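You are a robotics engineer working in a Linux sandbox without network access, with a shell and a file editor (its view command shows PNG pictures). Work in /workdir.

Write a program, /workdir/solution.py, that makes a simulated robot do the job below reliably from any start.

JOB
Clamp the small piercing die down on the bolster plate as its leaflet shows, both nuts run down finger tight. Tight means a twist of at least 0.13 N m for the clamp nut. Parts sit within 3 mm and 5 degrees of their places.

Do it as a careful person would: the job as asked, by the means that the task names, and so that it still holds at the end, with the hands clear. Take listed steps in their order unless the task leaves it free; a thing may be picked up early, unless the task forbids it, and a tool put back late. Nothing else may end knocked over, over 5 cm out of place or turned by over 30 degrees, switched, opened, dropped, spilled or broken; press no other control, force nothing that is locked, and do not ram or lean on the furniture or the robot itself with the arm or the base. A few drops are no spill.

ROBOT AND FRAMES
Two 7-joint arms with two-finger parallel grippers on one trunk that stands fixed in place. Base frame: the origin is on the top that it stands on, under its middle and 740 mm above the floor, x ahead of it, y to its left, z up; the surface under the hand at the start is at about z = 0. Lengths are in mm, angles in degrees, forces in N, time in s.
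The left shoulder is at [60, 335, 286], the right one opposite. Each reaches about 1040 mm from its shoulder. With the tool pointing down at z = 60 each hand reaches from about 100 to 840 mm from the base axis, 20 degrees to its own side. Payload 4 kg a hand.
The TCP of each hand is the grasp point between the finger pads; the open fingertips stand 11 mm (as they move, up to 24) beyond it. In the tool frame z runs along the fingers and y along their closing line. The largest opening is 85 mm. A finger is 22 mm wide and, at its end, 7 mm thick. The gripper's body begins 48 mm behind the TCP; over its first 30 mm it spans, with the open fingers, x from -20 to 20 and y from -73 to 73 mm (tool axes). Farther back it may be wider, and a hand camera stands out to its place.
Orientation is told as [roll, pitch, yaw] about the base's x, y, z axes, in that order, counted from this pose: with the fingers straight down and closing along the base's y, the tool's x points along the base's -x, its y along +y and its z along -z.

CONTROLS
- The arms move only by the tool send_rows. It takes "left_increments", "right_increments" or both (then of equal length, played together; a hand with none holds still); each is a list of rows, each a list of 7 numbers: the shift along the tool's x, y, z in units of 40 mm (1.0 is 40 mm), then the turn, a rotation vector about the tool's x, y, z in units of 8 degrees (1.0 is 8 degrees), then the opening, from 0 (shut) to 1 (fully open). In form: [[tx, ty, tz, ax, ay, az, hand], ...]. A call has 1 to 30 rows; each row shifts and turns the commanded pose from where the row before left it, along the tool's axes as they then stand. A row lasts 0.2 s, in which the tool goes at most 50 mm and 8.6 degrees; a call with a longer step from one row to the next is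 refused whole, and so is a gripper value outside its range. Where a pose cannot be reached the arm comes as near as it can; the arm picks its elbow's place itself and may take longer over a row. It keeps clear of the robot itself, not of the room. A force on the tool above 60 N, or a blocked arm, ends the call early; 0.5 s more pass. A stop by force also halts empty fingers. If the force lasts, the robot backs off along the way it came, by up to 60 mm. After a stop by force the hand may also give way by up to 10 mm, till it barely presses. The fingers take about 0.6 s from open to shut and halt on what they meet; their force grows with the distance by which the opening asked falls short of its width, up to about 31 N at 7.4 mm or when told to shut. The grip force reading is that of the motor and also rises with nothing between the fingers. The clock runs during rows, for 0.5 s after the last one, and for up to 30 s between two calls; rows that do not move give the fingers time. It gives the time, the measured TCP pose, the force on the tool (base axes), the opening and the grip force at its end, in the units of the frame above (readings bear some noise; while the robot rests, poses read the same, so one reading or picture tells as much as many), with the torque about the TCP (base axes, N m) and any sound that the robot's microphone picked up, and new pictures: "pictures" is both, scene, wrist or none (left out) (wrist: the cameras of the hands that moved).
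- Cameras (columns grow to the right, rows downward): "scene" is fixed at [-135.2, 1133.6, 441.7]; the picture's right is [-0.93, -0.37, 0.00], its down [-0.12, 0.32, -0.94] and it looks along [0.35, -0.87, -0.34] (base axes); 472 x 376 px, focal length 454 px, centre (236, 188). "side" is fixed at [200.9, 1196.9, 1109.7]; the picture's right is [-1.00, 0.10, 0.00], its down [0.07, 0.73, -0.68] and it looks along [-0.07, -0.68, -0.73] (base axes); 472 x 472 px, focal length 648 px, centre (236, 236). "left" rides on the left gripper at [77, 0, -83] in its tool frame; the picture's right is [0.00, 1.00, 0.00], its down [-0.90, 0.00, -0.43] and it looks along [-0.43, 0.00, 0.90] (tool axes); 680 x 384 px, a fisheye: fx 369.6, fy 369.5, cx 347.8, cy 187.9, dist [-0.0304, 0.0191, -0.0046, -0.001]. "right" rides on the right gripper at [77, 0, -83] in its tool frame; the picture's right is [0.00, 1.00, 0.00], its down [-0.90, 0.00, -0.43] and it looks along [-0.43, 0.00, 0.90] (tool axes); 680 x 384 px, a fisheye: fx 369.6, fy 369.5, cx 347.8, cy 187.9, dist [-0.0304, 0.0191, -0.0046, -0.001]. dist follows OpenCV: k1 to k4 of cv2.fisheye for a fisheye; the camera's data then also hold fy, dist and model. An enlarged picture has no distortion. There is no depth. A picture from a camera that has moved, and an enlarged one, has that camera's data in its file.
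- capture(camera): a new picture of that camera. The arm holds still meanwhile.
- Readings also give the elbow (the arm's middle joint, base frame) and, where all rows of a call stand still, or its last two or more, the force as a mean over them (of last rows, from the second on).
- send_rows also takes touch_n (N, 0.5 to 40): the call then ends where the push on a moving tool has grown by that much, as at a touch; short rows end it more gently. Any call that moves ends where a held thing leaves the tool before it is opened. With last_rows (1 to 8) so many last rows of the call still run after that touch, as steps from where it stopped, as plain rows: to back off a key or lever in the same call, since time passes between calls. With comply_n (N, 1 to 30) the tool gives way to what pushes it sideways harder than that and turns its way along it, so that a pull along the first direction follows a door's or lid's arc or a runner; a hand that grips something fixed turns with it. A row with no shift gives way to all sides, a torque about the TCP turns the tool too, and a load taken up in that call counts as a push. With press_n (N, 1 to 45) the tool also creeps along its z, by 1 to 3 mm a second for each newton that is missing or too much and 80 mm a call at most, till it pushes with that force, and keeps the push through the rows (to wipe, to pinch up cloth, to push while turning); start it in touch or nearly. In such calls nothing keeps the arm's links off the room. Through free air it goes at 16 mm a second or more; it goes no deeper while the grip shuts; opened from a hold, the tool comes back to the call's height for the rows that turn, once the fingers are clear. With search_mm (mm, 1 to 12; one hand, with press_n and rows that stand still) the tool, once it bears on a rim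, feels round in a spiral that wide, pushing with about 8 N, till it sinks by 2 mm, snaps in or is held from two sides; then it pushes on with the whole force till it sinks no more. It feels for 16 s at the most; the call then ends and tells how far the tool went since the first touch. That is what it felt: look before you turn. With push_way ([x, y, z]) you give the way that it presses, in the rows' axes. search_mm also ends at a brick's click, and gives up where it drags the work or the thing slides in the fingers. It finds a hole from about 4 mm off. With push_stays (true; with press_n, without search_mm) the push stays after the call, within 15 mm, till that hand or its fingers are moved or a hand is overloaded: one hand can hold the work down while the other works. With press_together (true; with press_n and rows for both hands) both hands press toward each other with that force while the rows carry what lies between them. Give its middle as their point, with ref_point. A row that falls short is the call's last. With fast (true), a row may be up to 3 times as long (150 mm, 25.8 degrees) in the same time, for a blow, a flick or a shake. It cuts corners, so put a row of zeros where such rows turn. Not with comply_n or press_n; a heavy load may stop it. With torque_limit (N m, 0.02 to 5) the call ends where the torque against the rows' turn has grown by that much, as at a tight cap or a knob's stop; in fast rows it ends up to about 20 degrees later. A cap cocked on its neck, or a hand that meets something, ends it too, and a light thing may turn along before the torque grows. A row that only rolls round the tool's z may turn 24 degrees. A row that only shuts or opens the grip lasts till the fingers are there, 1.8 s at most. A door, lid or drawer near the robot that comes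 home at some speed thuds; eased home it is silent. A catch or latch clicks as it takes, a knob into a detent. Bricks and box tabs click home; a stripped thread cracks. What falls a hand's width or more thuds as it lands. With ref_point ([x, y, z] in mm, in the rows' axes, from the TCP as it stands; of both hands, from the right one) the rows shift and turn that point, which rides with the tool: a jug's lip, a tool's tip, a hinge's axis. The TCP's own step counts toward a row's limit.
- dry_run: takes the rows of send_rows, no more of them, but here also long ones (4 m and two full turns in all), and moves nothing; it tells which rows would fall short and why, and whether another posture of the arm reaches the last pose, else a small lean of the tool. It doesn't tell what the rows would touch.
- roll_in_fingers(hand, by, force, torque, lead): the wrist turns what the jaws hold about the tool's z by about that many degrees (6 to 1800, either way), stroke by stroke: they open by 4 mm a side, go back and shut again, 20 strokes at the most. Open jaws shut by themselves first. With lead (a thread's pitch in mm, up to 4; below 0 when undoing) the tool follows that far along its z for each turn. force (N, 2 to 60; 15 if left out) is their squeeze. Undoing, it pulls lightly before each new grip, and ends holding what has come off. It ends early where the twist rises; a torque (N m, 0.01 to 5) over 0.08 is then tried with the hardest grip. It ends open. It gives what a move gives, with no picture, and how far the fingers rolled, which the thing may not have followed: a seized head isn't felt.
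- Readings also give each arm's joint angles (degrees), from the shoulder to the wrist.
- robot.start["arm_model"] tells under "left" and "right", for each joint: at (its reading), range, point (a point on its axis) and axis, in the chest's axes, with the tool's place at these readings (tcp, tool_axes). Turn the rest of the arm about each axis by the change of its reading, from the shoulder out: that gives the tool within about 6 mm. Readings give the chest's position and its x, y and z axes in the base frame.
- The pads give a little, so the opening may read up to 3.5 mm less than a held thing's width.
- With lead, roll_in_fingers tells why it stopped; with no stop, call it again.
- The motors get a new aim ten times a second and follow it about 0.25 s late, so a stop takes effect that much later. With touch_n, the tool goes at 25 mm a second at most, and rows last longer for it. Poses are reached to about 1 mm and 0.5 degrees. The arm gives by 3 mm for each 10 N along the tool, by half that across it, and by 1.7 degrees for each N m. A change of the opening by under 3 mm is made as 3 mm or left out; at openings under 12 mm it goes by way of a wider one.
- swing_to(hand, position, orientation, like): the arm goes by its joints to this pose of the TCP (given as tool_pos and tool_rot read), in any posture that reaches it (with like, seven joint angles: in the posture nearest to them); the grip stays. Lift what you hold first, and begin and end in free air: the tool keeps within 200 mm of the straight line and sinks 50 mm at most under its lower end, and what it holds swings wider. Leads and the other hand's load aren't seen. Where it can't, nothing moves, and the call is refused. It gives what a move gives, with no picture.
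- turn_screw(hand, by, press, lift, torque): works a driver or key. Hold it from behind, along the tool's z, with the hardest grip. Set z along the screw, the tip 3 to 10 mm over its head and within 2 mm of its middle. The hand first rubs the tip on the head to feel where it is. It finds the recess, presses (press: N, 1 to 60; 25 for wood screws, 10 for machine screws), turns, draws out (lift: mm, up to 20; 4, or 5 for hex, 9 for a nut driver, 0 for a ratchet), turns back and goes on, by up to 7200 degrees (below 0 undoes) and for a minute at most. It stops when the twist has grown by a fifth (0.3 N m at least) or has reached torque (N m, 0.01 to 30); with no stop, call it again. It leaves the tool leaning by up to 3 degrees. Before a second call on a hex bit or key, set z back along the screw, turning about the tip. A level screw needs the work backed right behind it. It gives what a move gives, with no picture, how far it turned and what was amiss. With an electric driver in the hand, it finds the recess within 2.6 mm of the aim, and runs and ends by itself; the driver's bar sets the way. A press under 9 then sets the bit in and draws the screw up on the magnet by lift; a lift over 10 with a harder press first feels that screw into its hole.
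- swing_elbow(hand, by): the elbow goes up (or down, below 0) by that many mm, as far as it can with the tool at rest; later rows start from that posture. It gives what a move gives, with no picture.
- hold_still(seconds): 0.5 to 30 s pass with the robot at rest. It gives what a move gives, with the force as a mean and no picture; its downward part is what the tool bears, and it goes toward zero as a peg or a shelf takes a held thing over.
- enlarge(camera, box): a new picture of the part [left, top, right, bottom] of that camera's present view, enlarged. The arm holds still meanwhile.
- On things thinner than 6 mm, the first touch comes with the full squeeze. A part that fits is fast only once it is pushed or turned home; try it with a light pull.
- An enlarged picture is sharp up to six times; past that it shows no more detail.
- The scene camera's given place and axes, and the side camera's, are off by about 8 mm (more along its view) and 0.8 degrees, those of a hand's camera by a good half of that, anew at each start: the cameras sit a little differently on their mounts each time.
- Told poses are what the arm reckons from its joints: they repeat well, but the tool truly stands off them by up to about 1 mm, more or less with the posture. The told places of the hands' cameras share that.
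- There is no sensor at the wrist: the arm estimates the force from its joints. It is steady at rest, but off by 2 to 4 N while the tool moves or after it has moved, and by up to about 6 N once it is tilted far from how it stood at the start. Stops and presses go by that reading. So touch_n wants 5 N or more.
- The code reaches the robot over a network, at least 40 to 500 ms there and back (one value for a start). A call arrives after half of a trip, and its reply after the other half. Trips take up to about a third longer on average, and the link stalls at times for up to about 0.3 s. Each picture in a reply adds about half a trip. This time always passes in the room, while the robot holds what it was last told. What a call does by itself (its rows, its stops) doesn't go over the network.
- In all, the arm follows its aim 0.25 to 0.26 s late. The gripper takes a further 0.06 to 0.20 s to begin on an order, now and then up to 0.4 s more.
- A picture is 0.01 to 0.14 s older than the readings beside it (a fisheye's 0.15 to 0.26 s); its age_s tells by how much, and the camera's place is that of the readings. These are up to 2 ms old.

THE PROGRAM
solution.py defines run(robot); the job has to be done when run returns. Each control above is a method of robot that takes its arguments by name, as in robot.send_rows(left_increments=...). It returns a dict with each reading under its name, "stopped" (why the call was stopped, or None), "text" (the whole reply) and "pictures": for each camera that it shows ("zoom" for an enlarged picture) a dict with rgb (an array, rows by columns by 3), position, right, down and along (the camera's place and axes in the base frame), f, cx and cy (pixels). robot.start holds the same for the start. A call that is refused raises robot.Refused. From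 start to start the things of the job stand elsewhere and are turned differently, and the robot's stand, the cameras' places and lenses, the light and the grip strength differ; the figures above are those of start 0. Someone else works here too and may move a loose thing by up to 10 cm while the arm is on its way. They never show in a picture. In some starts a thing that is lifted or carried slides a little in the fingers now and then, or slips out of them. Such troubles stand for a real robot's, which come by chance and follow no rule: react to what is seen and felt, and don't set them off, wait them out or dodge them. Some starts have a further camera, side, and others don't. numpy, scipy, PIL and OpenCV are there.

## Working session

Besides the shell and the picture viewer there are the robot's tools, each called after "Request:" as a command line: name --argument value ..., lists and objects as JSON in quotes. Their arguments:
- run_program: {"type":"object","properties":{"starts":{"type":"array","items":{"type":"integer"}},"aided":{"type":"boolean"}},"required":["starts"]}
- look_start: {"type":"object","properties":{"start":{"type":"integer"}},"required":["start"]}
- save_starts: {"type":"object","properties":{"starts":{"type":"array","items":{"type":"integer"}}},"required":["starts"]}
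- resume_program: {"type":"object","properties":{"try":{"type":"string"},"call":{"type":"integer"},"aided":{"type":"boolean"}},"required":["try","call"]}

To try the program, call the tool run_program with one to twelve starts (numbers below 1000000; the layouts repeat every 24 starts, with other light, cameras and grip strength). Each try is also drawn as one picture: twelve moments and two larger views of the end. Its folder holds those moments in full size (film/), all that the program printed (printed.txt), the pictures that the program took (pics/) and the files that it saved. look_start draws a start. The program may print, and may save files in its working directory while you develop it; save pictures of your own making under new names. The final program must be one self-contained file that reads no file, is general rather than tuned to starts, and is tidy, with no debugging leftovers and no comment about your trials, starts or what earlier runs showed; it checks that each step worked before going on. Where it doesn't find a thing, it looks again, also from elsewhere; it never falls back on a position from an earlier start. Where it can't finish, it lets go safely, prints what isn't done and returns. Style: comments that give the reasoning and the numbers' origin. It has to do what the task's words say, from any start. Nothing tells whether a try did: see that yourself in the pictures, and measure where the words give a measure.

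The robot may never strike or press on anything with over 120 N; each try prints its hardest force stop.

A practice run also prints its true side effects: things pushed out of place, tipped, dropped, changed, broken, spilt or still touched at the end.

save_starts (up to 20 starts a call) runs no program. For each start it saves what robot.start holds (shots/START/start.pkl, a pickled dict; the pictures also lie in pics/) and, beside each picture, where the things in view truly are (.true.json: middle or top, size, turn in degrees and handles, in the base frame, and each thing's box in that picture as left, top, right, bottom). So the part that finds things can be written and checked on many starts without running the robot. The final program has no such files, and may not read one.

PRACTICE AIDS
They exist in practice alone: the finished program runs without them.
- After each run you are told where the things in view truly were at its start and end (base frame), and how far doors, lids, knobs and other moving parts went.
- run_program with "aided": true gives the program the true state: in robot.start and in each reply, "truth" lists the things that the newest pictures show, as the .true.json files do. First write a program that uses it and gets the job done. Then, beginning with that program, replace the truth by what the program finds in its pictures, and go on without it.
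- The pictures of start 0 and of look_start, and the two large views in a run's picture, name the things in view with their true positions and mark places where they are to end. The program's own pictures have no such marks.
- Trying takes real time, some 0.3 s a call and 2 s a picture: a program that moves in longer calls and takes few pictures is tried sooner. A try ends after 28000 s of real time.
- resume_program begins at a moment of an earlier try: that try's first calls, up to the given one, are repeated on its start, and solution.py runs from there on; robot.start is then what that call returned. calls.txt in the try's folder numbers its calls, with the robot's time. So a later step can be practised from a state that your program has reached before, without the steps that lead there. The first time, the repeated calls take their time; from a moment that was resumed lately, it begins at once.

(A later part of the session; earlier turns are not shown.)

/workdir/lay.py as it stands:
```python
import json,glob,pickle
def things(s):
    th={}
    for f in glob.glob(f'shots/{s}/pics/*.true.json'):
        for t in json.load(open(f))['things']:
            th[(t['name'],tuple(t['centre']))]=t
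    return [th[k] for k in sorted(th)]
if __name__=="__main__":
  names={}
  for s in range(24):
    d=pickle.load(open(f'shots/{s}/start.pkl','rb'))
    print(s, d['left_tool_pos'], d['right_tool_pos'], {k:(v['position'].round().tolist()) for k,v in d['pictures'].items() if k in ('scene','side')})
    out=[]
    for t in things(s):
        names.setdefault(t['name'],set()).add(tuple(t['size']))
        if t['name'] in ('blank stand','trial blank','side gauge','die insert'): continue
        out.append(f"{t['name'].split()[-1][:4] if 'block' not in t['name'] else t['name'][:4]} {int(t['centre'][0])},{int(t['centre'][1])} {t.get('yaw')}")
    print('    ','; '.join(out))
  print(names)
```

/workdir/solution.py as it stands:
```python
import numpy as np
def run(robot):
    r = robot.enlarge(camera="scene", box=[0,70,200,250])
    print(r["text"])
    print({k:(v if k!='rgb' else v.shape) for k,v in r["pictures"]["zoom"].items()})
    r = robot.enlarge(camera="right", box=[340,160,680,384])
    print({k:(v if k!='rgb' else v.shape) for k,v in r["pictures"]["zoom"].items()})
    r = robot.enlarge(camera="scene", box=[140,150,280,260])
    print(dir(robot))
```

```bash
cd /workdir; sed -i "s/add(tuple(t\['size'\]))/add(tuple(t.get('size',[str(t)])))/" lay.py; python3 lay.py
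```

```text
0 [454.1, 536.1, 290.8] [373.5, 42.4, 297.0] {'scene': [-135.0, 1134.0, 442.0], 'side': [201.0, 1197.0, 1110.0]}
     nut 185,220 -13.0; nut 414,33 -34.0; wash 321,-32 -85.0; wash 325,-85 -85.0; leaf 554,252 -87.0; stra 145,46 27.0; stra 456,-64 -84.0; heel 360,481 -98.0; heel 389,327 101.0; die 87,561 -152.0; rise 189,314 8.0; rise 253,499 97.0; rest 323,-58 -85.0
1 [419.8, 441.6, 366.4] [374.3, 31.8, 301.4] {'scene': [1.0, 923.0, 558.0], 'side': [-90.0, -367.0, 807.0]}
     nut 175,5 171.0; nut 250,-209 -128.0; wash 299,-109 -97.0; wash 305,-55 -97.0; leaf 630,141 -91.0; stra 170,113 -47.0; stra 395,-132 -45.0; heel 200,210 -97.0; heel 424,525 154.0; die 301,481 -155.0; rise 169,374 5.0; rise 561,433 -116.0; rest 302,-82 -97.0
2 [353.4, 518.3, 369.8] [375.7, 18.5, 302.5] {'scene': [-88.0, -20.0, 1104.0], 'side': [-470.0, -581.0, 1024.0]}
     nut 169,78 -69.0; nut 217,198 132.0; wash 305,-100 -117.0; wash 330,-52 -117.0; leaf 562,170 -89.0; stra 118,-51 99.0; stra 476,-129 170.0; heel 44,210 -19.0; heel 583,489 1.0; die 232,516 102.0; rise 142,171 -85.0; rise 394,168 -80.0; rest 317,-76 -117.0
3 [390.5, 378.0, 299.6] [373.2, -44.4, 294.1] {'scene': [382.0, -685.0, 510.0], 'side': [-72.0, 987.0, 666.0]}
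     nut 223,-184 -147.0; nut 492,44 -82.0; wash 390,-95 -95.0; wash 394,-41 -95.0; leaf 556,304 -85.0; stra 187,0 90.0; stra 546,-54 120.0; heel 190,211 152.0; heel 317,587 147.0; die 121,133 0.0; rise 242,515 29.0; rise 387,438 -154.0; rest 392,-68 -95.0
4 [428.9, 457.3, 378.9] [369.5, 72.5, 359.2] {'scene': [-106.0, 979.0, 455.0], 'side': [-344.0, 1508.0, 1006.0]}
     nut 190,215 -123.0; nut 260,23 -9.0; wash 315,-55 -57.0; wash 345,-100 -57.0; leaf 565,238 -91.0; stra 237,120 -68.0; stra 429,-102 104.0; heel 358,442 -20.0; heel 431,500 -127.0; rock 734,500 None; die 246,548 19.0; rise 191,331 -127.0; rise 613,491 -83.0; rest 330,-77 -57.0
5 [405.9, 461.0, 315.5] [374.8, 27.1, 327.3] {'scene': [-1.0, 1376.0, 582.0], 'side': [-214.0, -408.0, 648.0]}
     nut 167,234 -171.0; nut 452,256 -67.0; wash 354,-59 -94.0; wash 358,-6 -94.0; leaf 612,101 -94.0; stra 185,-112 -107.0; stra 196,23 -27.0; heel 441,497 72.0; heel 609,498 163.0; rock 734,500 None; die 239,543 -173.0; rise 185,394 -164.0; rise 446,352 -42.0; rest 356,-33 -94.0
6 [352.0, 518.7, 361.3] [371.6, 60.5, 352.0] {'scene': [84.0, 1066.0, 449.0], 'side': [415.0, -556.0, 778.0]}
     nut 224,114 134.0; nut 436,-131 147.0; wash 219,-27 -54.0; wash 250,-71 -54.0; leaf 617,178 -91.0; stra 455,64 -90.0; stra 537,-119 94.0; heel 309,449 -52.0; heel 544,440 -146.0; die 178,421 134.0; rise 179,274 93.0; rise 300,369 -66.0; rest 234,-49 -54.0
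7 [409.8, 474.3, 371.1] [376.4, 5.2, 319.2] {'scene': [-695.0, 968.0, 544.0], 'side': [-49.0, -258.0, 868.0]}
     nut 322,-121 34.0; nut 450,153 -129.0; wash 303,4 -82.0; wash 310,-50 -82.0; leaf 607,255 -84.0; stra 171,-9 -147.0; stra 409,-67 2.0; heel 358,575 105.0; heel 422,606 96.0; rock 734,500 None; die 215,454 -20.0; rise 188,348 -21.0; rise 425,455 93.0; rest 307,-23 -82.0
8 [331.1, 511.6, 368.7] [372.7, 48.8, 332.3] {'scene': [-104.0, 1000.0, 560.0], 'side': [-93.0, -252.0, 891.0]}
     nut 136,83 -89.0; nut 284,5 45.0; wash 356,-32 -62.0; wash 381,-80 -62.0; leaf 553,139 -84.0; stra 129,-88 -175.0; stra 202,96 96.0; heel 186,305 99.0; heel 251,361 -56.0; die 230,476 59.0; rise 391,544 -38.0; rise 509,551 17.0; rest 369,-56 -62.0
9 [411.6, 585.9, 281.5] [376.7, 5.9, 348.2] {'scene': [-287.0, -366.0, 421.0], 'side': [-406.0, -559.0, 1427.0]}
     nut 147,76 -140.0; nut 243,81 27.0; wash 396,-57 -120.0; wash 423,-11 -120.0; leaf 618,150 -93.0; stra 116,-1 -174.0; stra 187,171 105.0; heel 436,500 -80.0; heel 552,481 118.0; rock 734,500 None; die 194,385 105.0; rise 312,628 -36.0; rise 462,226 -7.0; rest 409,-34 -120.0
10 [420.5, 518.9, 360.8] [373.4, 48.0, 260.2] {'scene': [-5.0, 1018.0, 523.0], 'side': [190.0, -539.0, 627.0]}
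     nut 344,-103 -178.0; nut 433,38 -56.0; wash 181,-42 -117.0; wash 205,6 -117.0; leaf 633,184 -90.0; stra 149,106 -13.0; stra 389,-57 -90.0; heel 194,204 -94.0; heel 405,566 18.0; rock 734,500 None; die 212,455 58.0; rise 456,418 154.0; rise 581,503 -141.0; rest 193,-18 -117.0
11 [418.0, 443.8, 351.5] [372.9, 48.7, 260.4] {'scene': [101.0, 1176.0, 368.0], 'side': [-263.0, -367.0, 713.0]}
     nut 144,176 2.0; nut 227,68 138.0; wash 168,9 -66.0; wash 190,-41 -66.0; leaf 600,208 -89.0; stra 386,-96 56.0; stra 529,-89 139.0; heel 214,287 105.0; heel 362,512 134.0; die 558,573 128.0; rise 190,418 87.0; rise 234,166 54.0; rest 179,-16 -66.0
12 [439.7, 633.9, 284.6] [375.6, 28.9, 314.9] {'scene': [537.0, -578.0, 357.0], 'side': [-75.0, -417.0, 686.0]}
     nut 98,-45 177.0; nut 423,107 51.0; wash 293,-71 -65.0; wash 316,-120 -65.0; leaf 564,327 -89.0; stra 146,-2 89.0; stra 235,241 -104.0; heel 388,448 0.0; heel 429,654 119.0; die 307,494 -107.0; rise 152,254 137.0; rise 411,547 124.0; rest 305,-95 -65.0
13 [428.2, 618.7, 294.4] [452.7, 81.8, 323.8] {'scene': [-66.0, 1459.0, 598.0], 'side': [-143.0, -185.0, 924.0]}
     nut 196,168 -95.0; nut 238,149 -58.0; wash 304,0 -66.0; wash 326,-50 -66.0; leaf 586,241 -92.0; stra 161,78 -110.0; stra 482,-44 -173.0; heel 181,387 -154.0; heel 397,432 -43.0; die 346,534 155.0; rise 223,313 -30.0; rise 468,560 137.0; rest 315,-25 -66.0
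14 [371.7, 539.7, 369.4] [374.2, 37.5, 341.5] {'scene': [554.0, -590.0, 582.0], 'side': [-421.0, -403.0, 721.0]}
     nut 145,69 -87.0; nut 178,-23 -5.0; wash 282,-117 -61.0; wash 308,-164 -61.0; leaf 550,192 -91.0; stra 374,-167 93.0; stra 381,-18 -1.0; heel 160,342 17.0; heel 262,445 -104.0; rock 685,450 None; die 72,200 138.0; rise 267,601 127.0; rise 286,352 89.0; rest 295,-140 -61.0
15 [446.9, 487.1, 351.1] [373.0, 51.0, 260.2] {'scene': [252.0, 1052.0, 471.0], 'side': [-273.0, -311.0, 766.0]}
     nut 173,213 -137.0; nut 297,-63 160.0; wash 158,-4 -124.0; wash 188,40 -124.0; leaf 626,233 -90.0; stra 369,-71 77.0; stra 505,-45 -151.0; heel 413,450 -96.0; heel 454,352 -63.0; rock 734,500 None; die 159,437 85.0; rise 244,355 -163.0; rise 450,240 6.0; rest 173,18 -124.0
16 [380.1, 259.1, 305.8] [375.5, -14.2, 308.9] {'scene': [-525.0, 1181.0, 500.0], 'side': [-354.0, -413.0, 1173.0]}
     nut 170,-90 -138.0; nut 212,219 53.0; wash 243,-117 -83.0; wash 250,-170 -83.0; leaf 570,204 -86.0; stra 152,55 -13.0; stra 349,-113 -79.0; heel 319,381 137.0; heel 394,105 -125.0; rock 684,450 None; die 80,210 140.0; rise 176,393 -158.0; rise 336,514 -29.0; rest 247,-143 -83.0
17 [412.9, 536.5, 305.9] [451.9, 83.1, 259.7] {'scene': [-201.0, -415.0, 527.0], 'side': [-222.0, -372.0, 1132.0]}
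     nut 189,-105 -7.0; nut 442,228 -122.0; wash 193,21 -118.0; wash 218,69 -118.0; leaf 595,192 -92.0; stra 369,-32 -83.0; stra 451,46 -88.0; heel 185,395 -34.0; heel 532,485 -158.0; die 215,281 107.0; rise 282,450 -61.0; rise 380,568 8.0; rest 205,45 -118.0
18 [412.2, 354.4, 329.8] [376.3, 2.3, 336.2] {'scene': [-601.0, 1198.0, 523.0], 'side': [-190.0, -290.0, 921.0]}
     nut 224,78 73.0; nut 390,103 37.0; wash 250,-113 -109.0; wash 268,-62 -109.0; leaf 549,222 -91.0; stra 140,-109 -124.0; stra 562,-102 -166.0; heel 343,434 -46.0; heel 394,238 139.0; rock 684,450 None; die 131,75 -43.0; rise 234,461 -5.0; rise 437,586 103.0; rest 259,-88 -109.0
19 [397.9, 484.5, 386.5] [374.2, 37.6, 324.8] {'scene': [-208.0, 961.0, 572.0], 'side': [-281.0, -336.0, 766.0]}
     nut 468,211 -91.0; nut 527,-124 -113.0; wash 335,-2 -57.0; wash 365,-47 -57.0; leaf 617,160 -87.0; stra 165,62 -41.0; stra 448,3 -88.0; heel 247,547 -19.0; heel 458,259 -81.0; rock 735,500 None; die 179,355 120.0; rise 93,479 -89.0; rise 413,536 72.0; rest 350,-25 -57.0
20 [462.6, 464.3, 329.5] [375.4, 23.7, 339.5] {'scene': [-13.0, 976.0, 498.0], 'side': [114.0, 1069.0, 1077.0]}
     nut 153,126 140.0; nut 193,179 -33.0; wash 409,-160 -125.0; wash 440,-116 -125.0; leaf 607,205 -85.0; stra 163,-116 151.0; stra 544,-137 52.0; heel 426,473 82.0; heel 444,103 73.0; die 270,431 82.0; rise 227,311 -177.0; rise 584,471 180.0; rest 425,-138 -125.0
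21 [367.3, 526.3, 345.7] [374.8, 31.7, 365.4] {'scene': [-244.0, -488.0, 563.0], 'side': [-402.0, -352.0, 1153.0]}
     nut 123,-82 51.0; nut 443,257 70.0; wash 197,-46 -89.0; wash 198,-100 -89.0; leaf 611,195 -91.0; stra 172,90 113.0; stra 454,-103 -157.0; heel 410,379 143.0; heel 536,444 80.0; die 171,438 -20.0; rise 226,218 -14.0; rise 481,552 8.0; rest 197,-73 -89.0
22 [375.9, 441.3, 354.8] [451.8, 84.7, 260.3] {'scene': [510.0, 1041.0, 548.0], 'side': [-271.0, -357.0, 759.0]}
     nut 449,251 -64.0; nut 502,-65 -13.0; wash 202,89 -77.0; wash 214,36 -77.0; leaf 598,189 -90.0; stra 111,-170 -16.0; stra 379,-83 -74.0; heel 225,349 74.0; heel 438,507 -131.0; die 182,447 171.0; rise 344,542 -49.0; rise 591,529 93.0; rest 208,63 -77.0
23 [436.9, 471.6, 314.8] [373.1, 48.1, 260.2] {'scene': [-312.0, 1348.0, 408.0], 'side': [-240.0, -324.0, 744.0]}
     nut 38,88 -119.0; nut 114,24 48.0; wash 316,-16 -79.0; wash 326,-69 -79.0; leaf 574,215 -92.0; stra 193,163 -40.0; stra 472,-94 -140.0; heel 299,453 -65.0; heel 504,484 -104.0; rock 734,500 None; die 355,569 -176.0; rise 169,413 -126.0; rise 212,287 -131.0; rest 321,-43 -79.0
{'blank stand': {(140.0, 80.0, 40.0)}, 'clamp nut': {(19.0, 22.0, 18.0)}, 'clamp washer': {(32.0, 32.0, 6.0)}, 'clamping leaflet': {(420.0, 193.0, 265.0)}, 'hairpin strap': {(110.0, 34.0, 12.0)}, 'heel block': {(36.0, 36.0, 38.0)}, 'piercing die': {(124.0, 56.0, 29.0)}, 'riser block': {(22.0, 68.0, 26.0)}, 'side gauge': {(26.0, 148.0, 8.0)}, 'trial blank': {(185.0, 120.0, 1.0)}, 'washer rest': {(100.0, 40.0, 12.0)}, 'die insert': {(48.0, 30.0, 14.0)}, 'light switch rocker': {("{'name': 'light switch rocker', 'centre': [735.0, 500.0, 503.0], 'handles': [[735.0, 500.0, 483.0]], 'moves': 'turns', 'axis': [0.0, -1.0, 0.0], 'pivot': [736.0, 500.0, 503.0], 'now':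 7.0, 'shut_open': [-7.0, 7.0]}",), ("{'name': 'light switch rocker', 'centre': [684.0, 450.0, 503.0], 'handles': [[685.0, 450.0, 483.0]], 'moves': 'turns', 'axis': [0.0, -1.0, 0.0], 'pivot': [686.0, 450.0, 503.0], 'now': 7.0, 'shut_open': [-7.0, 7.0]}",), ("{'name': 'light switch rocker', 'centre': [734.0, 500.0, 503.0], 'handles': [[735.0, 500.0, 483.0]], 'moves': 'turns', 'axis': [0.0, -1.0, 0.0], 'pivot': [736.0, 500.0, 503.0], 'now': 7.0, 'shut_open': [-7.0, 7.0]}",), ("{'name': 'light switch rocker', 'centre': [685.0, 450.0, 503.0], 'handles': [[685.0, 450.0, 483.0]], 'moves': 'turns', 'axis': [0.0, -1.0, 0.0], 'pivot': [686.0, 450.0, 503.0], 'now': 7.0, 'shut_open': [-7.0, 7.0]}",)}}
```

View /workdir/pics/scenes0.png

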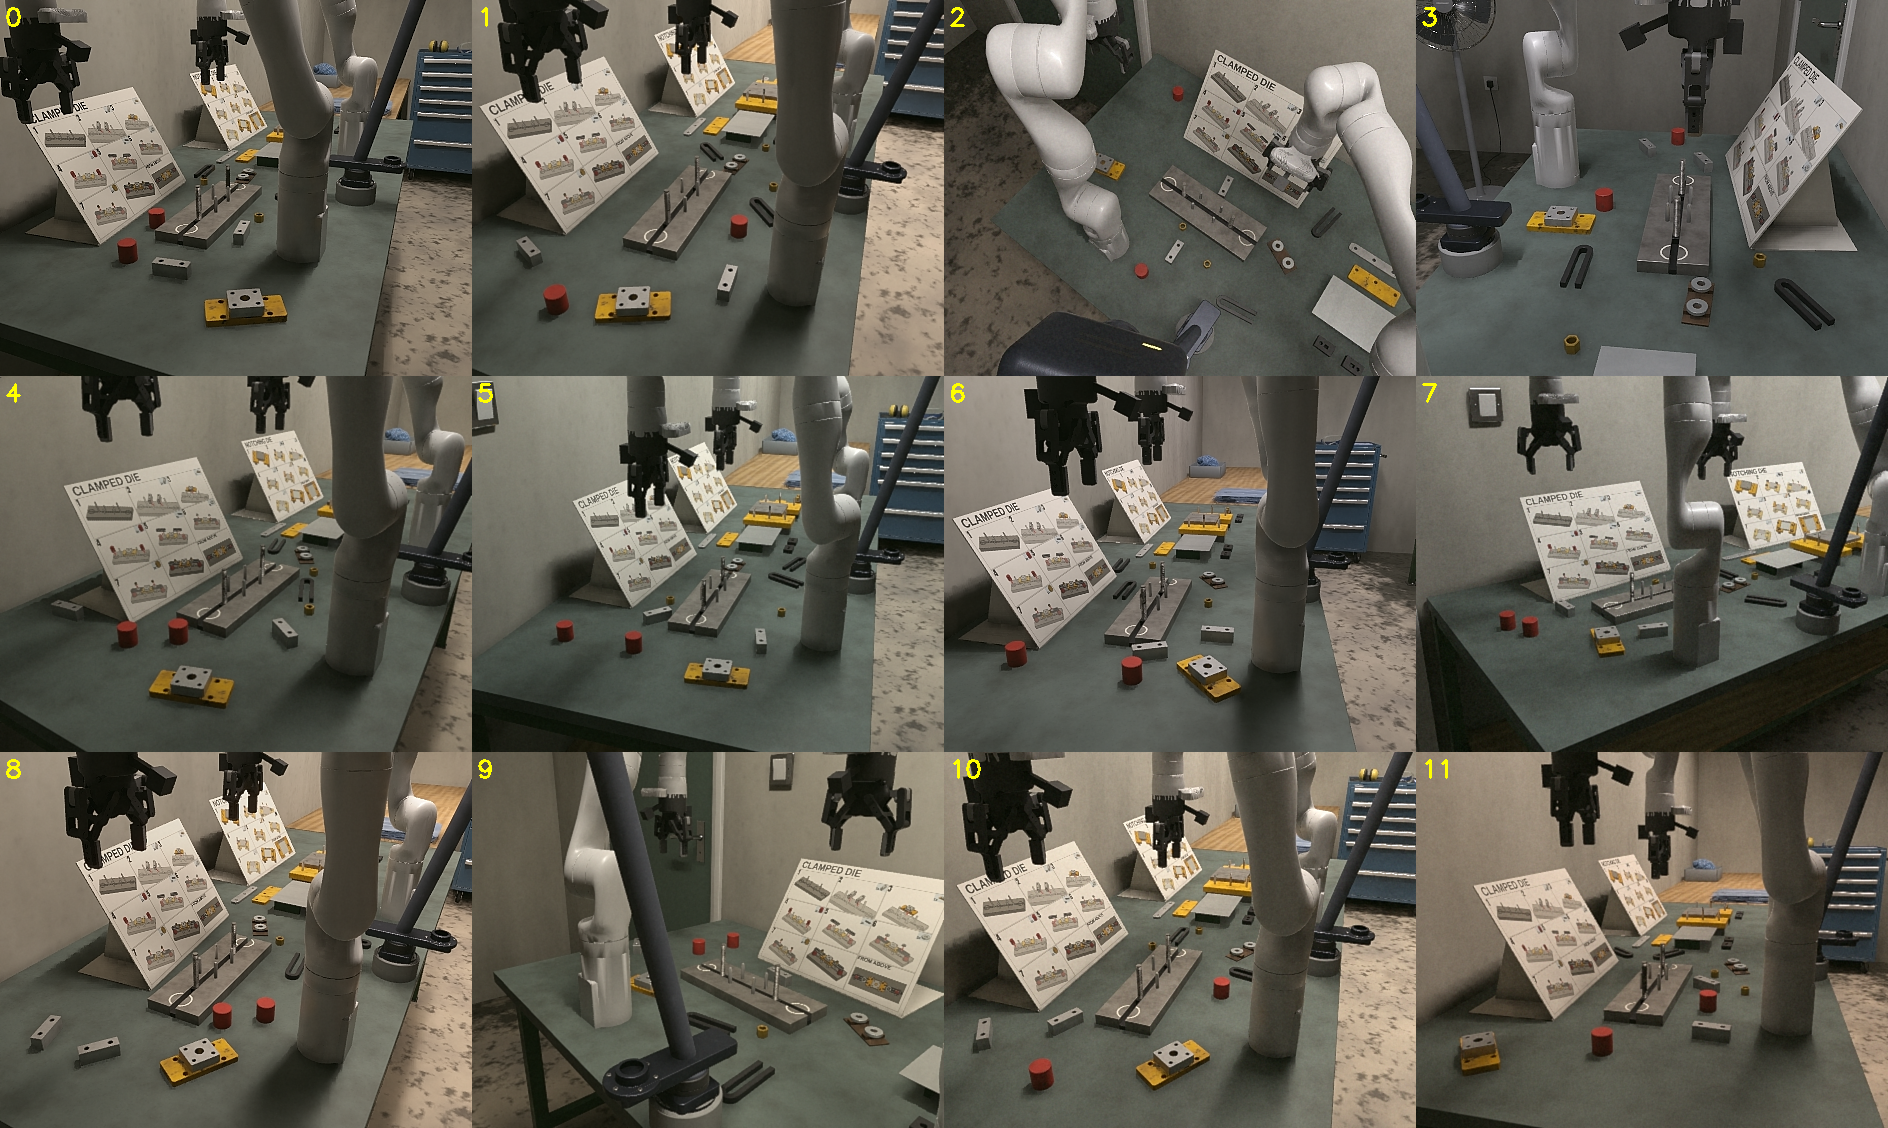

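View /workdir/pics/scenes1.png

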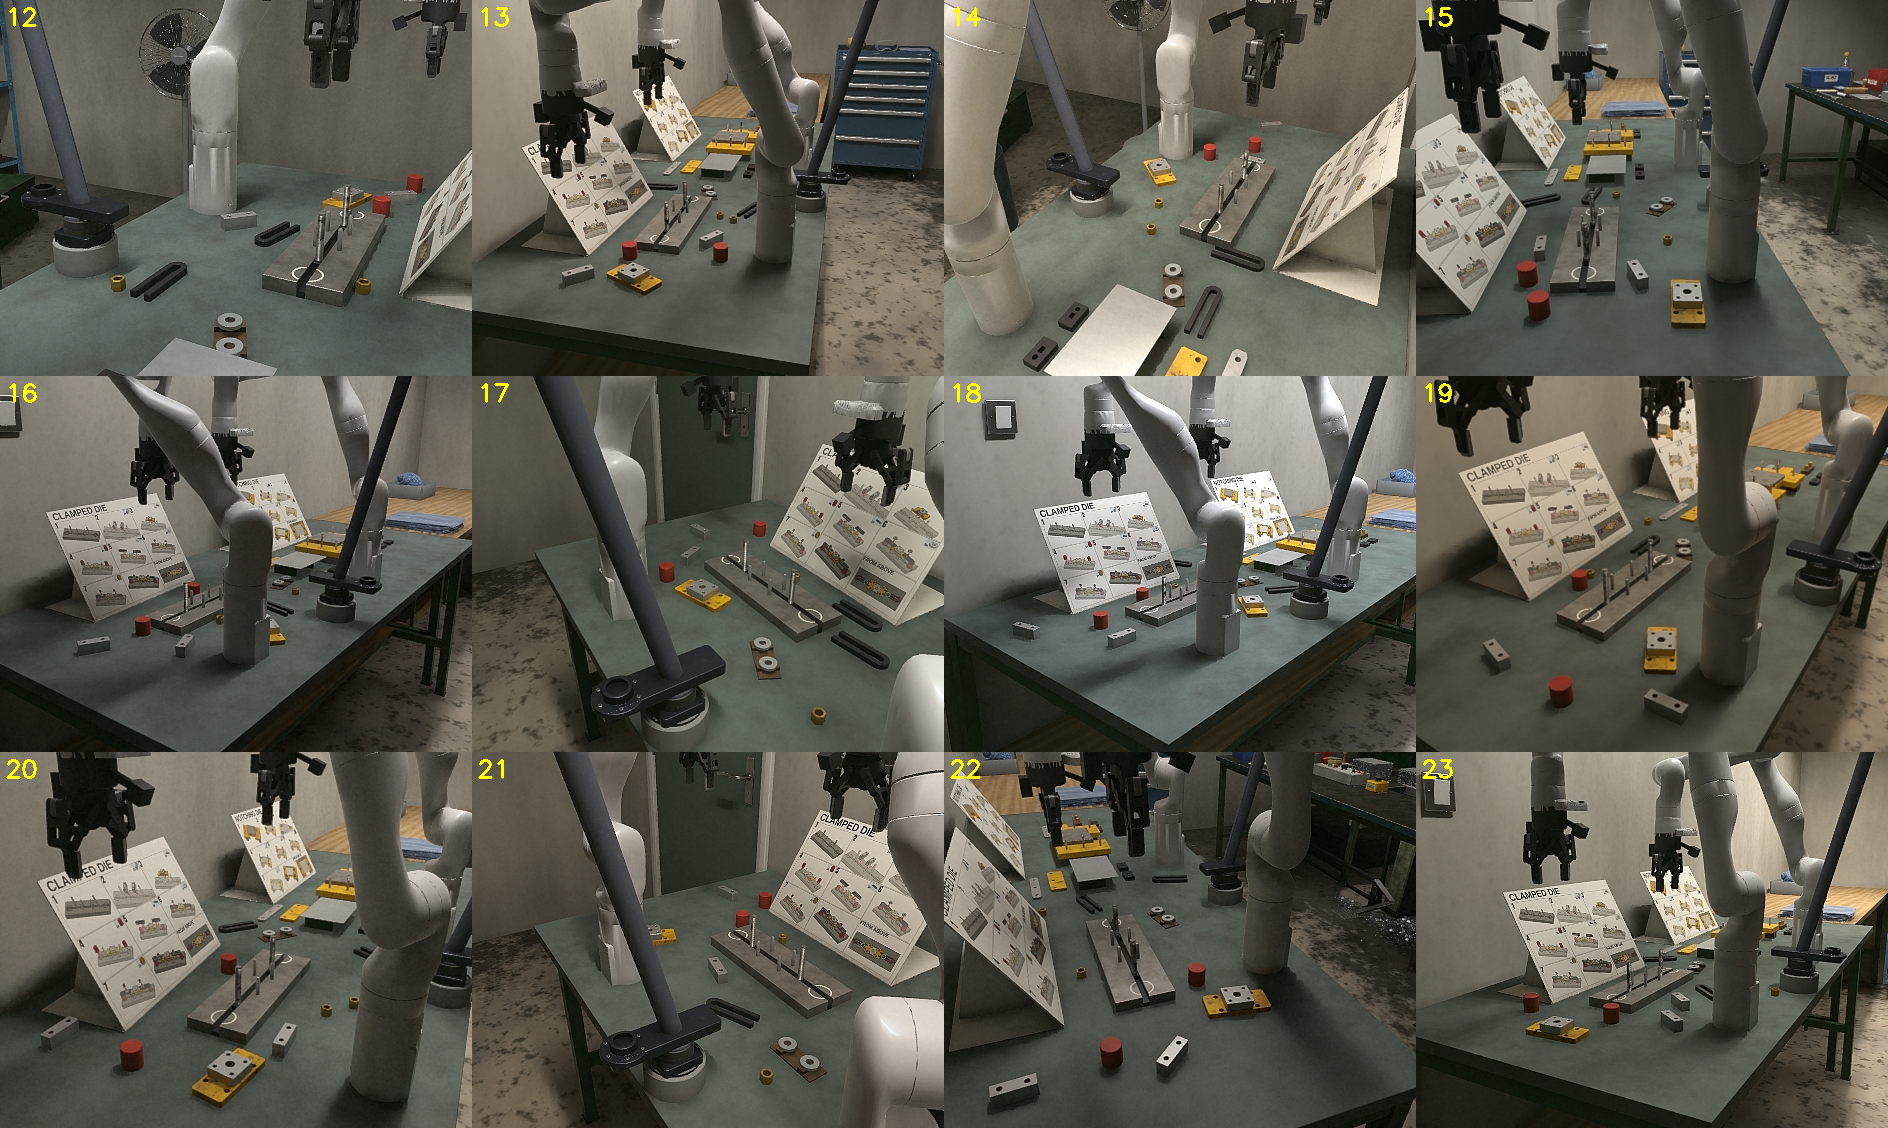

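```bash
cd /workdir; mkdir -p dev; cat > dev/base.py <<'EOF'
import numpy as np, cv2, time
from scipy.spatial.transform import Rotation as Rot
R0=np.diag([-1.,1,-1])
def Rm(rpy): return Rot.from_euler('xyz',rpy,degrees=True).as_matrix()@R0
class Arm:
    def __init__(s,robot,name):
        s.r=robot; s.n=name; s.last=robot.start; s.grip=1.0
    def pose(s):
        return np.array(s.last[s.n+'_tool_pos'],float), Rm(s.last[s.n+'_tool_rot'])
    def rows(s,p,rpy,step=40,astep=8,grip=None,n=None):
        p0,Ra=s.pose(); Rb=Rm(rpy); p=np.array(p,float)
        rv=Rot.from_matrix(Ra.T@Rb).as_rotvec()
        if grip is not None: s.grip=grip
        n=n or int(max(1,np.ceil(np.linalg.norm(p-p0)/step),np.ceil(np.degrees(np.linalg.norm(rv))/astep)))
        out=[]
        for i in range(n):
            Ri=Ra@Rot.from_rotvec(rv*i/n).as_matrix()
            out.append([float(v) for v in list(Ri.T@(p-p0)/n/40)+list(np.degrees(rv)/n/8)+[s.grip]])
        return out
    def send(s,rows,**k):
        s.last=s.r.send_rows(**{s.n+'_increments':rows},**k); return s.last
    def go(s,p,rpy,step=40,grip=None,n=None,**k):
        rows=s.rows(p,rpy,step,grip=grip,n=n)
        for i in range(0,len(rows),30): r=s.send(rows[i:i+30],**k)
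        print('go',s.n,np.round(p,1),rpy,'->',r[s.n+'_tool_pos'],r[s.n+'_tool_rot'],r[s.n+'_force'],r[s.n+'_joint angles'],r['stopped'],r['time_s'])
        return r
EOF
cat > dev/e1.py <<'EOF'
def run(robot):
    L=Arm(robot,'left'); Rr=Arm(robot,'right')
    r=Rr.go([350,-200,350],[0,0,0])
    print(r['text']); print(list(r))
    L.go([380,400,380],[0,0,0])
    r=L.go([400,250,300],[0,-50,0],pictures='wrist')
    print(r['text'])
    robot.enlarge(camera='left',box=[150,0,550,260])
    for i in range(3):
        for j in range(3):
            robot.enlarge(camera='left',box=[170+120*i,10+75*j,310+120*i,100+75*j])
EOF
cat dev/base.py dev/e1.py > solution.py
```

```text
(no output)
```

Request:
run_program --starts '[0]'

```text
start 0: the program ran to its end; ended at 9 s after 13 calls; force stops 0; side effects: none; picture: runs/005_start0/film.png
truly, at the start (base frame, mm): piercing die middle [87.0, 561.0, 15.0], turned -152.0 degrees; riser block middle [189.0, 314.0, 13.0], turned 8.0 degrees; heel block middle [360.0, 481.0, 19.0], turned -98.0 degrees; hairpin strap middle [145.0, 46.0, 6.0], turned 27.0 degrees; clamp washer middle [321.0, -32.0, 15.0], turned -85.0 degrees; riser block middle [253.0, 499.0, 13.0], turned 97.0 degrees; heel block middle [389.0, 327.0, 19.0], turned 101.0 degrees; hairpin strap middle [456.0, -64.0, 6.0], turned -84.0 degrees; clamp washer middle [325.0, -85.0, 15.0], turned -85.0 degrees; clamp nut middle [414.0, 33.0, 9.0], turned -34.0 degrees; clamp nut middle [185.0, 220.0, 9.0], turned -13.0 degrees; washer rest middle [323.0, -58.0, 6.0], turned -85.0 degrees; clamping leaflet middle [554.0, 252.0, 133.0], turned -87.0 degrees; trial blank middle [281.0, -255.0, 40.0], turned -90.0 degrees; blank stand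 middle [296.0, -255.0, 20.0], turned -90.0 degrees; side gauge middle [459.0, -240.0, 4.0], turned 0.0 degrees
truly, at the end (base frame, mm): piercing die middle [87.0, 561.0, 15.0], turned -152.0 degrees; riser block middle [189.0, 314.0, 13.0], turned 8.0 degrees; heel block middle [360.0, 481.0, 19.0], turned -98.0 degrees; hairpin strap middle [145.0, 46.0, 6.0], turned 27.0 degrees; clamp washer middle [321.0, -32.0, 15.0], turned -85.0 degrees; riser block middle [253.0, 499.0, 13.0], turned 97.0 degrees; heel block middle [389.0, 327.0, 19.0], turned 101.0 degrees; hairpin strap middle [456.0, -64.0, 6.0], turned -84.0 degrees; clamp washer middle [325.0, -85.0, 15.0], turned -85.0 degrees; clamp nut middle [414.0, 33.0, 9.0], turned -34.0 degrees; clamp nut middle [185.0, 220.0, 9.0], turned -13.0 degrees; clamping leaflet middle [554.0, 252.0, 133.0], turned -87.0 degrees; trial blank middle [281.0, -255.0, 40.0], turned -90.0 degrees; blank stand middle [296.0, -255.0, 20.0], turned -90.0 degrees; stripper bar middle [394.0, -270.0, 5.0], turned 0.0 degrees; side gauge middle [459.0, -240.0, 4.0], turned 0.0 degrees
go right [ 350 -200  350] [0, 0, 0] -> [350.5, -199.7, 350.2] [0.0, 0.0, 0.1] [-0.9, 1.4, -0.1] [33.2, 0.8, 9.4, 97.8, -0.1, 81.4, 156.3] None 2.8
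time_s: 2.8
left_tool_pos: [454.1, 536.1, 290.9]
left_tool_rot: [0.0, -0.1, 0.1]
left_force: [0.0, 0.0, -0.1]
left_ft_torque: [0.01, 0.02, 0.01]
left_width: 85.1
left_gripper_force: 0.0
left_joint angles: [-3.6, 21.2, 35.0, 86.5, -12.3, 76.1, -140.4]
left_elbow: [215.0, 346.0, 677.1]
right_tool_pos: [350.5, -199.7, 350.2]
right_tool_rot: [0.0, 0.0, 0.1]
right_force: [-0.9, 1.4, -0.1]
right_ft_torque: [-0.06, -0.19, -0.15]
right_width: 85.1
right_gripper_force: 0.1
right_joint angles: [33.2, 0.8, 9.4, 97.8, -0.1, 81.4, 156.3]
right_elbow: [68.0, -331.0, 706.9]
right joints allow a turn about the tool's z of: [330.0, -10.0]
chest position: [-0.1, -0.1, 285.7]
chest axes: [[1.0, 0.0, 0.0], [0.0, 1.0, 0.0], [0.0, 0.0, 1.0]]
['stopped', 'text', 'time_s', 'left_tool_pos', 'left_tool_rot', 'left_force', 'left_ft_torque', 'left_width', 'left_gripper_force', 'left_joint angles', 'left_elbow', 'right_tool_pos', 'right_tool_rot', 'right_force', 'right_ft_torque', 'right_width', 'right_gripper_force', 'right_joint angles', 'right_elbow', "right joints allow a turn about the tool's z of", 'chest position', 'chest axes', 'pictures']
go left [380 400 380] [0, 0, 0] -> [379.3, 400.4, 379.5] [0.1, -0.1, 0.1] [1.6, 0.7, 0.0] [15.7, 1.0, 29.2, 92.3, -0.5, 86.7, -166.6] None 4.5
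go left [400 250 300] [0, -50, 0] -> [400.2, 250.1, 300.0] [0.3, -50.1, -0.2] [4.1, 2.7, -2.0] [-27.8, -25.0, -39.5, 142.8, -22.3, 8.2, -175.4] None 7.0
time_s: 7.0
left_tool_pos: [400.2, 250.1, 300.0]
left_tool_rot: [0.3, -50.1, -0.2]
left_force: [4.1, 2.7, -2.0]
left_ft_torque: [0.01, 0.04, -0.44]
left_width: 85.1
left_gripper_force: 0.1
left_joint angles: [-27.8, -25.0, -39.5, 142.8, -22.3, 8.2, -175.4]
left_elbow: [-104.1, 250.9, 665.1]
right_tool_pos: [350.4, -199.7, 350.2]
right_tool_rot: [0.0, -0.1, 0.1]
right_force: [-1.0, 1.3, -0.3]
right_ft_torque: [-0.05, -0.23, -0.17]
right_width: 85.1
right_gripper_force: 0.0
right_joint angles: [33.2, 0.7, 9.4, 97.9, -0.1, 81.3, 156.3]
right_elbow: [67.9, -330.9, 707.1]
left joints allow a turn about the tool's z of: [360.0, -50.0]
chest position: [-0.1, -0.1, 285.7]
chest axes: [[1.0, 0.0, 0.0], [0.0, 1.0, 0.0], [0.0, 0.0, 1.0]]
```

```bash
cd /workdir; ls runs/005_start0/pics; python3 -c "
from PIL import Image
a=Image.open('runs/005_start0/pics/004_zoom.png').rotate(180); print(a.size)
b=Image.open('runs/005_start0/pics/003_left.png').rotate(180)
W=Image.new('RGB',(1360,680)); W.paste(a,(0,0)); W.paste(b,(680,0)); W.save('pics/t.png')
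"
```

```text
000_left.json
000_left.png
000_right.json
000_right.png
000_scene.json
000_scene.png
000_side.json
000_side.png
003_left.json
003_left.png
005_zoom.json
005_zoom.png
006_zoom.json
006_zoom.png
007_zoom.json
007_zoom.png
008_zoom.json
008_zoom.png
009_zoom.json
009_zoom.png
010_zoom.json
010_zoom.png
011_zoom.json
011_zoom.png
012_zoom.json
012_zoom.png
013_zoom.json
013_zoom.png
014_zoom.json
014_zoom.pngTraceback (most recent call last):
  File "<string>", line 3, in <module>
    a=Image.open('runs/005_start0/pics/004_zoom.png').rotate(180); print(a.size)
      ~~~~~~~~~~^^^^^^^^^^^^^^^^^^^^^^^^^^^^^^^^^^^^^
    fp = builtins.open(filename, "rb")
FileNotFoundError: [Errno 2] No such file or directory: 'runs/005_start0/pics/004_zoom.png'
```

View /workdir/pics/t.png

```text
The path /workdir/pics/t.png does not exist. Please provide a valid path.
```

```bash
cd /workdir; cat > dev/mont.py <<'EOF'
import sys
from PIL import Image, ImageDraw
# usage: mont.py out cols rot scale files...
out,cols,rot,sc=sys.argv[1],int(sys.argv[2]),int(sys.argv[3]),float(sys.argv[4])
ims=[]
for f in sys.argv[5:]:
    im=Image.open(f).convert('RGB').rotate(rot,expand=True)
    im=im.resize((int(im.width*sc),int(im.height*sc)),Image.LANCZOS)
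    ImageDraw.Draw(im).text((3,3),f.split('/')[-1],fill=(255,255,0))
    ims.append(im)
w=max(i.width for i in ims);h=max(i.height for i in ims)
W=Image.new('RGB',(w*min(cols,len(ims)),h*((len(ims)+cols-1)//cols)))
for k,i in enumerate(ims): W.paste(i,(k%cols*w,k//cols*h))
W.save(out)
EOF
python3 dev/mont.py pics/t.png 2 180 1 runs/005_start0/pics/003_left.png runs/005_start0/pics/005_zoom.png
```

```text
(no output)
```

View /workdir/pics/t.png

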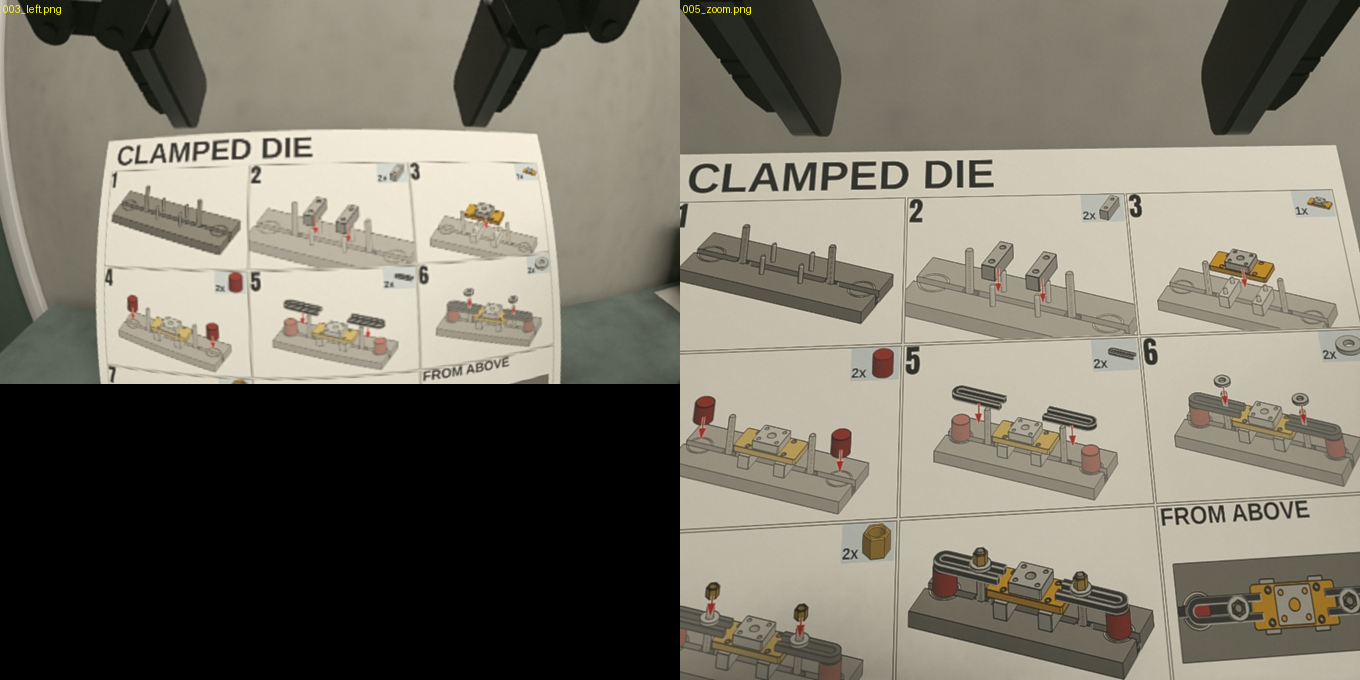

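```bash
cd /workdir; cat > dev/e1.py <<'EOF'
def proj(pic,P):
    P=np.array(P,float)-pic['position']
    x,y,z=P@pic['right'],P@pic['down'],P@pic['along']
    if 'dist' in pic:
        r=np.hypot(x,y); th=np.arctan2(r,z); k=pic['dist']
        td=th*(1+k[0]*th**2+k[1]*th**4+k[2]*th**6+k[3]*th**8)
        return pic['cx']+pic['f']*td*x/r, pic['cy']+pic['fy']*td*y/r
    return pic['cx']+pic['f']*x/z, pic['cy']+pic['f']*y/z
def run(robot):
    L=Arm(robot,'left'); Rr=Arm(robot,'right')
    r=Rr.go([350,-200,350],[0,0,0])
    L.go([380,400,380],[0,0,0])
    r=L.go([420,250,260],[0,-38,0],pictures='wrist')
    pic=r['pictures']['left']
    for v in (0.72,0.43,0.15):
        for y in (385,250,115):
            u,w=proj(pic,[462+v*185,y,v*265])
            print(u,w)
            robot.enlarge(camera='left',box=[max(0,u-85),max(0,w-70),min(680,u+85),min(384,w+70)])
    r=L.go([280,190,260],[0,15,0],pictures='wrist')
    robot.enlarge(camera='left',box=[100,0,600,260])
    robot.enlarge(camera='left',box=[250,60,450,260])
EOF
cat dev/base.py dev/e1.py > solution.py
```

```text
(no output)
```

Request:
run_program --starts '[0]' --aided true

```text
start 0: the program ran to its end; ended at 12 s after 15 calls; force stops 0; side effects: none; picture: runs/006_start0/film.png
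truly, at the start (base frame, mm): piercing die middle [87.0, 561.0, 15.0], turned -152.0 degrees; riser block middle [189.0, 314.0, 13.0], turned 8.0 degrees; heel block middle [360.0, 481.0, 19.0], turned -98.0 degrees; hairpin strap middle [145.0, 46.0, 6.0], turned 27.0 degrees; clamp washer middle [321.0, -32.0, 15.0], turned -85.0 degrees; riser block middle [253.0, 499.0, 13.0], turned 97.0 degrees; heel block middle [389.0, 327.0, 19.0], turned 101.0 degrees; hairpin strap middle [456.0, -64.0, 6.0], turned -84.0 degrees; clamp washer middle [325.0, -85.0, 15.0], turned -85.0 degrees; clamp nut middle [414.0, 33.0, 9.0], turned -34.0 degrees; clamp nut middle [185.0, 220.0, 9.0], turned -13.0 degrees; washer rest middle [323.0, -58.0, 6.0], turned -85.0 degrees; clamping leaflet middle [554.0, 252.0, 133.0], turned -87.0 degrees; trial blank middle [281.0, -255.0, 40.0], turned -90.0 degrees; blank stand middle [296.0, -255.0, 20.0], turned -90.0 degrees; side gauge middle [459.0, -240.0, 4.0], turned 0.0 degrees
truly, at the end (base frame, mm): piercing die middle [87.0, 561.0, 15.0], turned -152.0 degrees; riser block middle [189.0, 314.0, 13.0], turned 8.0 degrees; heel block middle [360.0, 481.0, 19.0], turned -98.0 degrees; hairpin strap middle [145.0, 46.0, 6.0], turned 27.0 degrees; clamp washer middle [321.0, -32.0, 15.0], turned -85.0 degrees; riser block middle [253.0, 499.0, 13.0], turned 97.0 degrees; heel block middle [389.0, 327.0, 19.0], turned 101.0 degrees; hairpin strap middle [456.0, -64.0, 6.0], turned -84.0 degrees; clamp washer middle [325.0, -85.0, 15.0], turned -85.0 degrees; clamp nut middle [414.0, 33.0, 9.0], turned -34.0 degrees; clamp nut middle [185.0, 220.0, 9.0], turned -13.0 degrees; trial blank middle [281.0, -255.0, 40.0],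 turned -90.0 degrees; clamping leaflet middle [554.0, 252.0, 133.0], turned -87.0 degrees; blank stand middle [296.0, -255.0, 20.0], turned -90.0 degrees; stripper bar middle [394.0, -270.0, 5.0], turned 0.0 degrees; washer rest middle [323.0, -58.0, 6.0], turned -85.0 degrees
go right [ 350 -200  350] [0, 0, 0] -> [350.5, -199.7, 350.2] [0.0, 0.0, 0.1] [-0.9, 1.4, -0.1] [33.2, 0.8, 9.4, 97.8, -0.1, 81.4, 156.3] None 2.8
go left [380 400 380] [0, 0, 0] -> [379.3, 400.4, 379.5] [0.1, -0.1, 0.1] [1.6, 0.7, 0.0] [15.7, 1.0, 29.2, 92.3, -0.5, 86.7, -166.6] None 4.5
go left [420 250 260] [0, -38, 0] -> [419.8, 249.7, 260.5] [0.1, -37.7, 0.2] [3.0, 2.7, -1.1] [-48.6, -15.5, -57.3, 135.2, -19.4, 16.7, -175.6] None 7.1
503.75216251546465 245.0492201499484
347.9443635411307 248.9581068496461
191.55574663495167 244.9427013465455
510.4789727928152 135.8872643930511
348.15381907113954 131.65342655254923
185.14833802056557 135.35943454116597
507.7418657604476 31.03813551902735
348.33610358926217 19.6766245215681
188.26767451260415 30.13461975082302
go left [280 190 260] [0, 15, 0] -> [279.4, 190.0, 260.1] [0.0, 14.7, -0.5] [-0.1, -0.3, -0.4] [-94.8, -27.6, -91.2, 108.9, -25.7, 87.1, -167.3] None 11.1
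```

```bash
cd /workdir; ls runs/006_start0/pics | tr '\n' ' '; cd runs/006_start0/pics; Z=($(ls *zoom.png)); cd /workdir; P=runs/006_start0/pics; python3 dev/mont.py pics/t.png 3 180 0.9 $P/${Z[1]} $P/${Z[2]} $P/${Z[3]} $P/${Z[4]} $P/${Z[5]} $P/${Z[6]};  python3 dev/mont.py pics/t2.png 2 180 1.3 $P/${Z[7]} $P/${Z[8]}; python3 dev/mont.py pics/t3.png 2 0 1.2 $P/${Z[9]} $P/${Z[10]}
```

```text
000_left.json 000_left.png 000_right.json 000_right.png 000_scene.json 000_scene.png 000_side.json 000_side.png 003_left.json 003_left.png 005_zoom.json 005_zoom.png 006_zoom.json 006_zoom.png 007_zoom.json 007_zoom.png 008_zoom.json 008_zoom.png 009_zoom.json 009_zoom.png 010_zoom.json 010_zoom.png 011_zoom.json 011_zoom.png 012_zoom.json 012_zoom.png 013_zoom.json 013_zoom.png 014_left.json 014_left.png 015_zoom.json 015_zoom.png 016_zoom.json 016_zoom.png 
```

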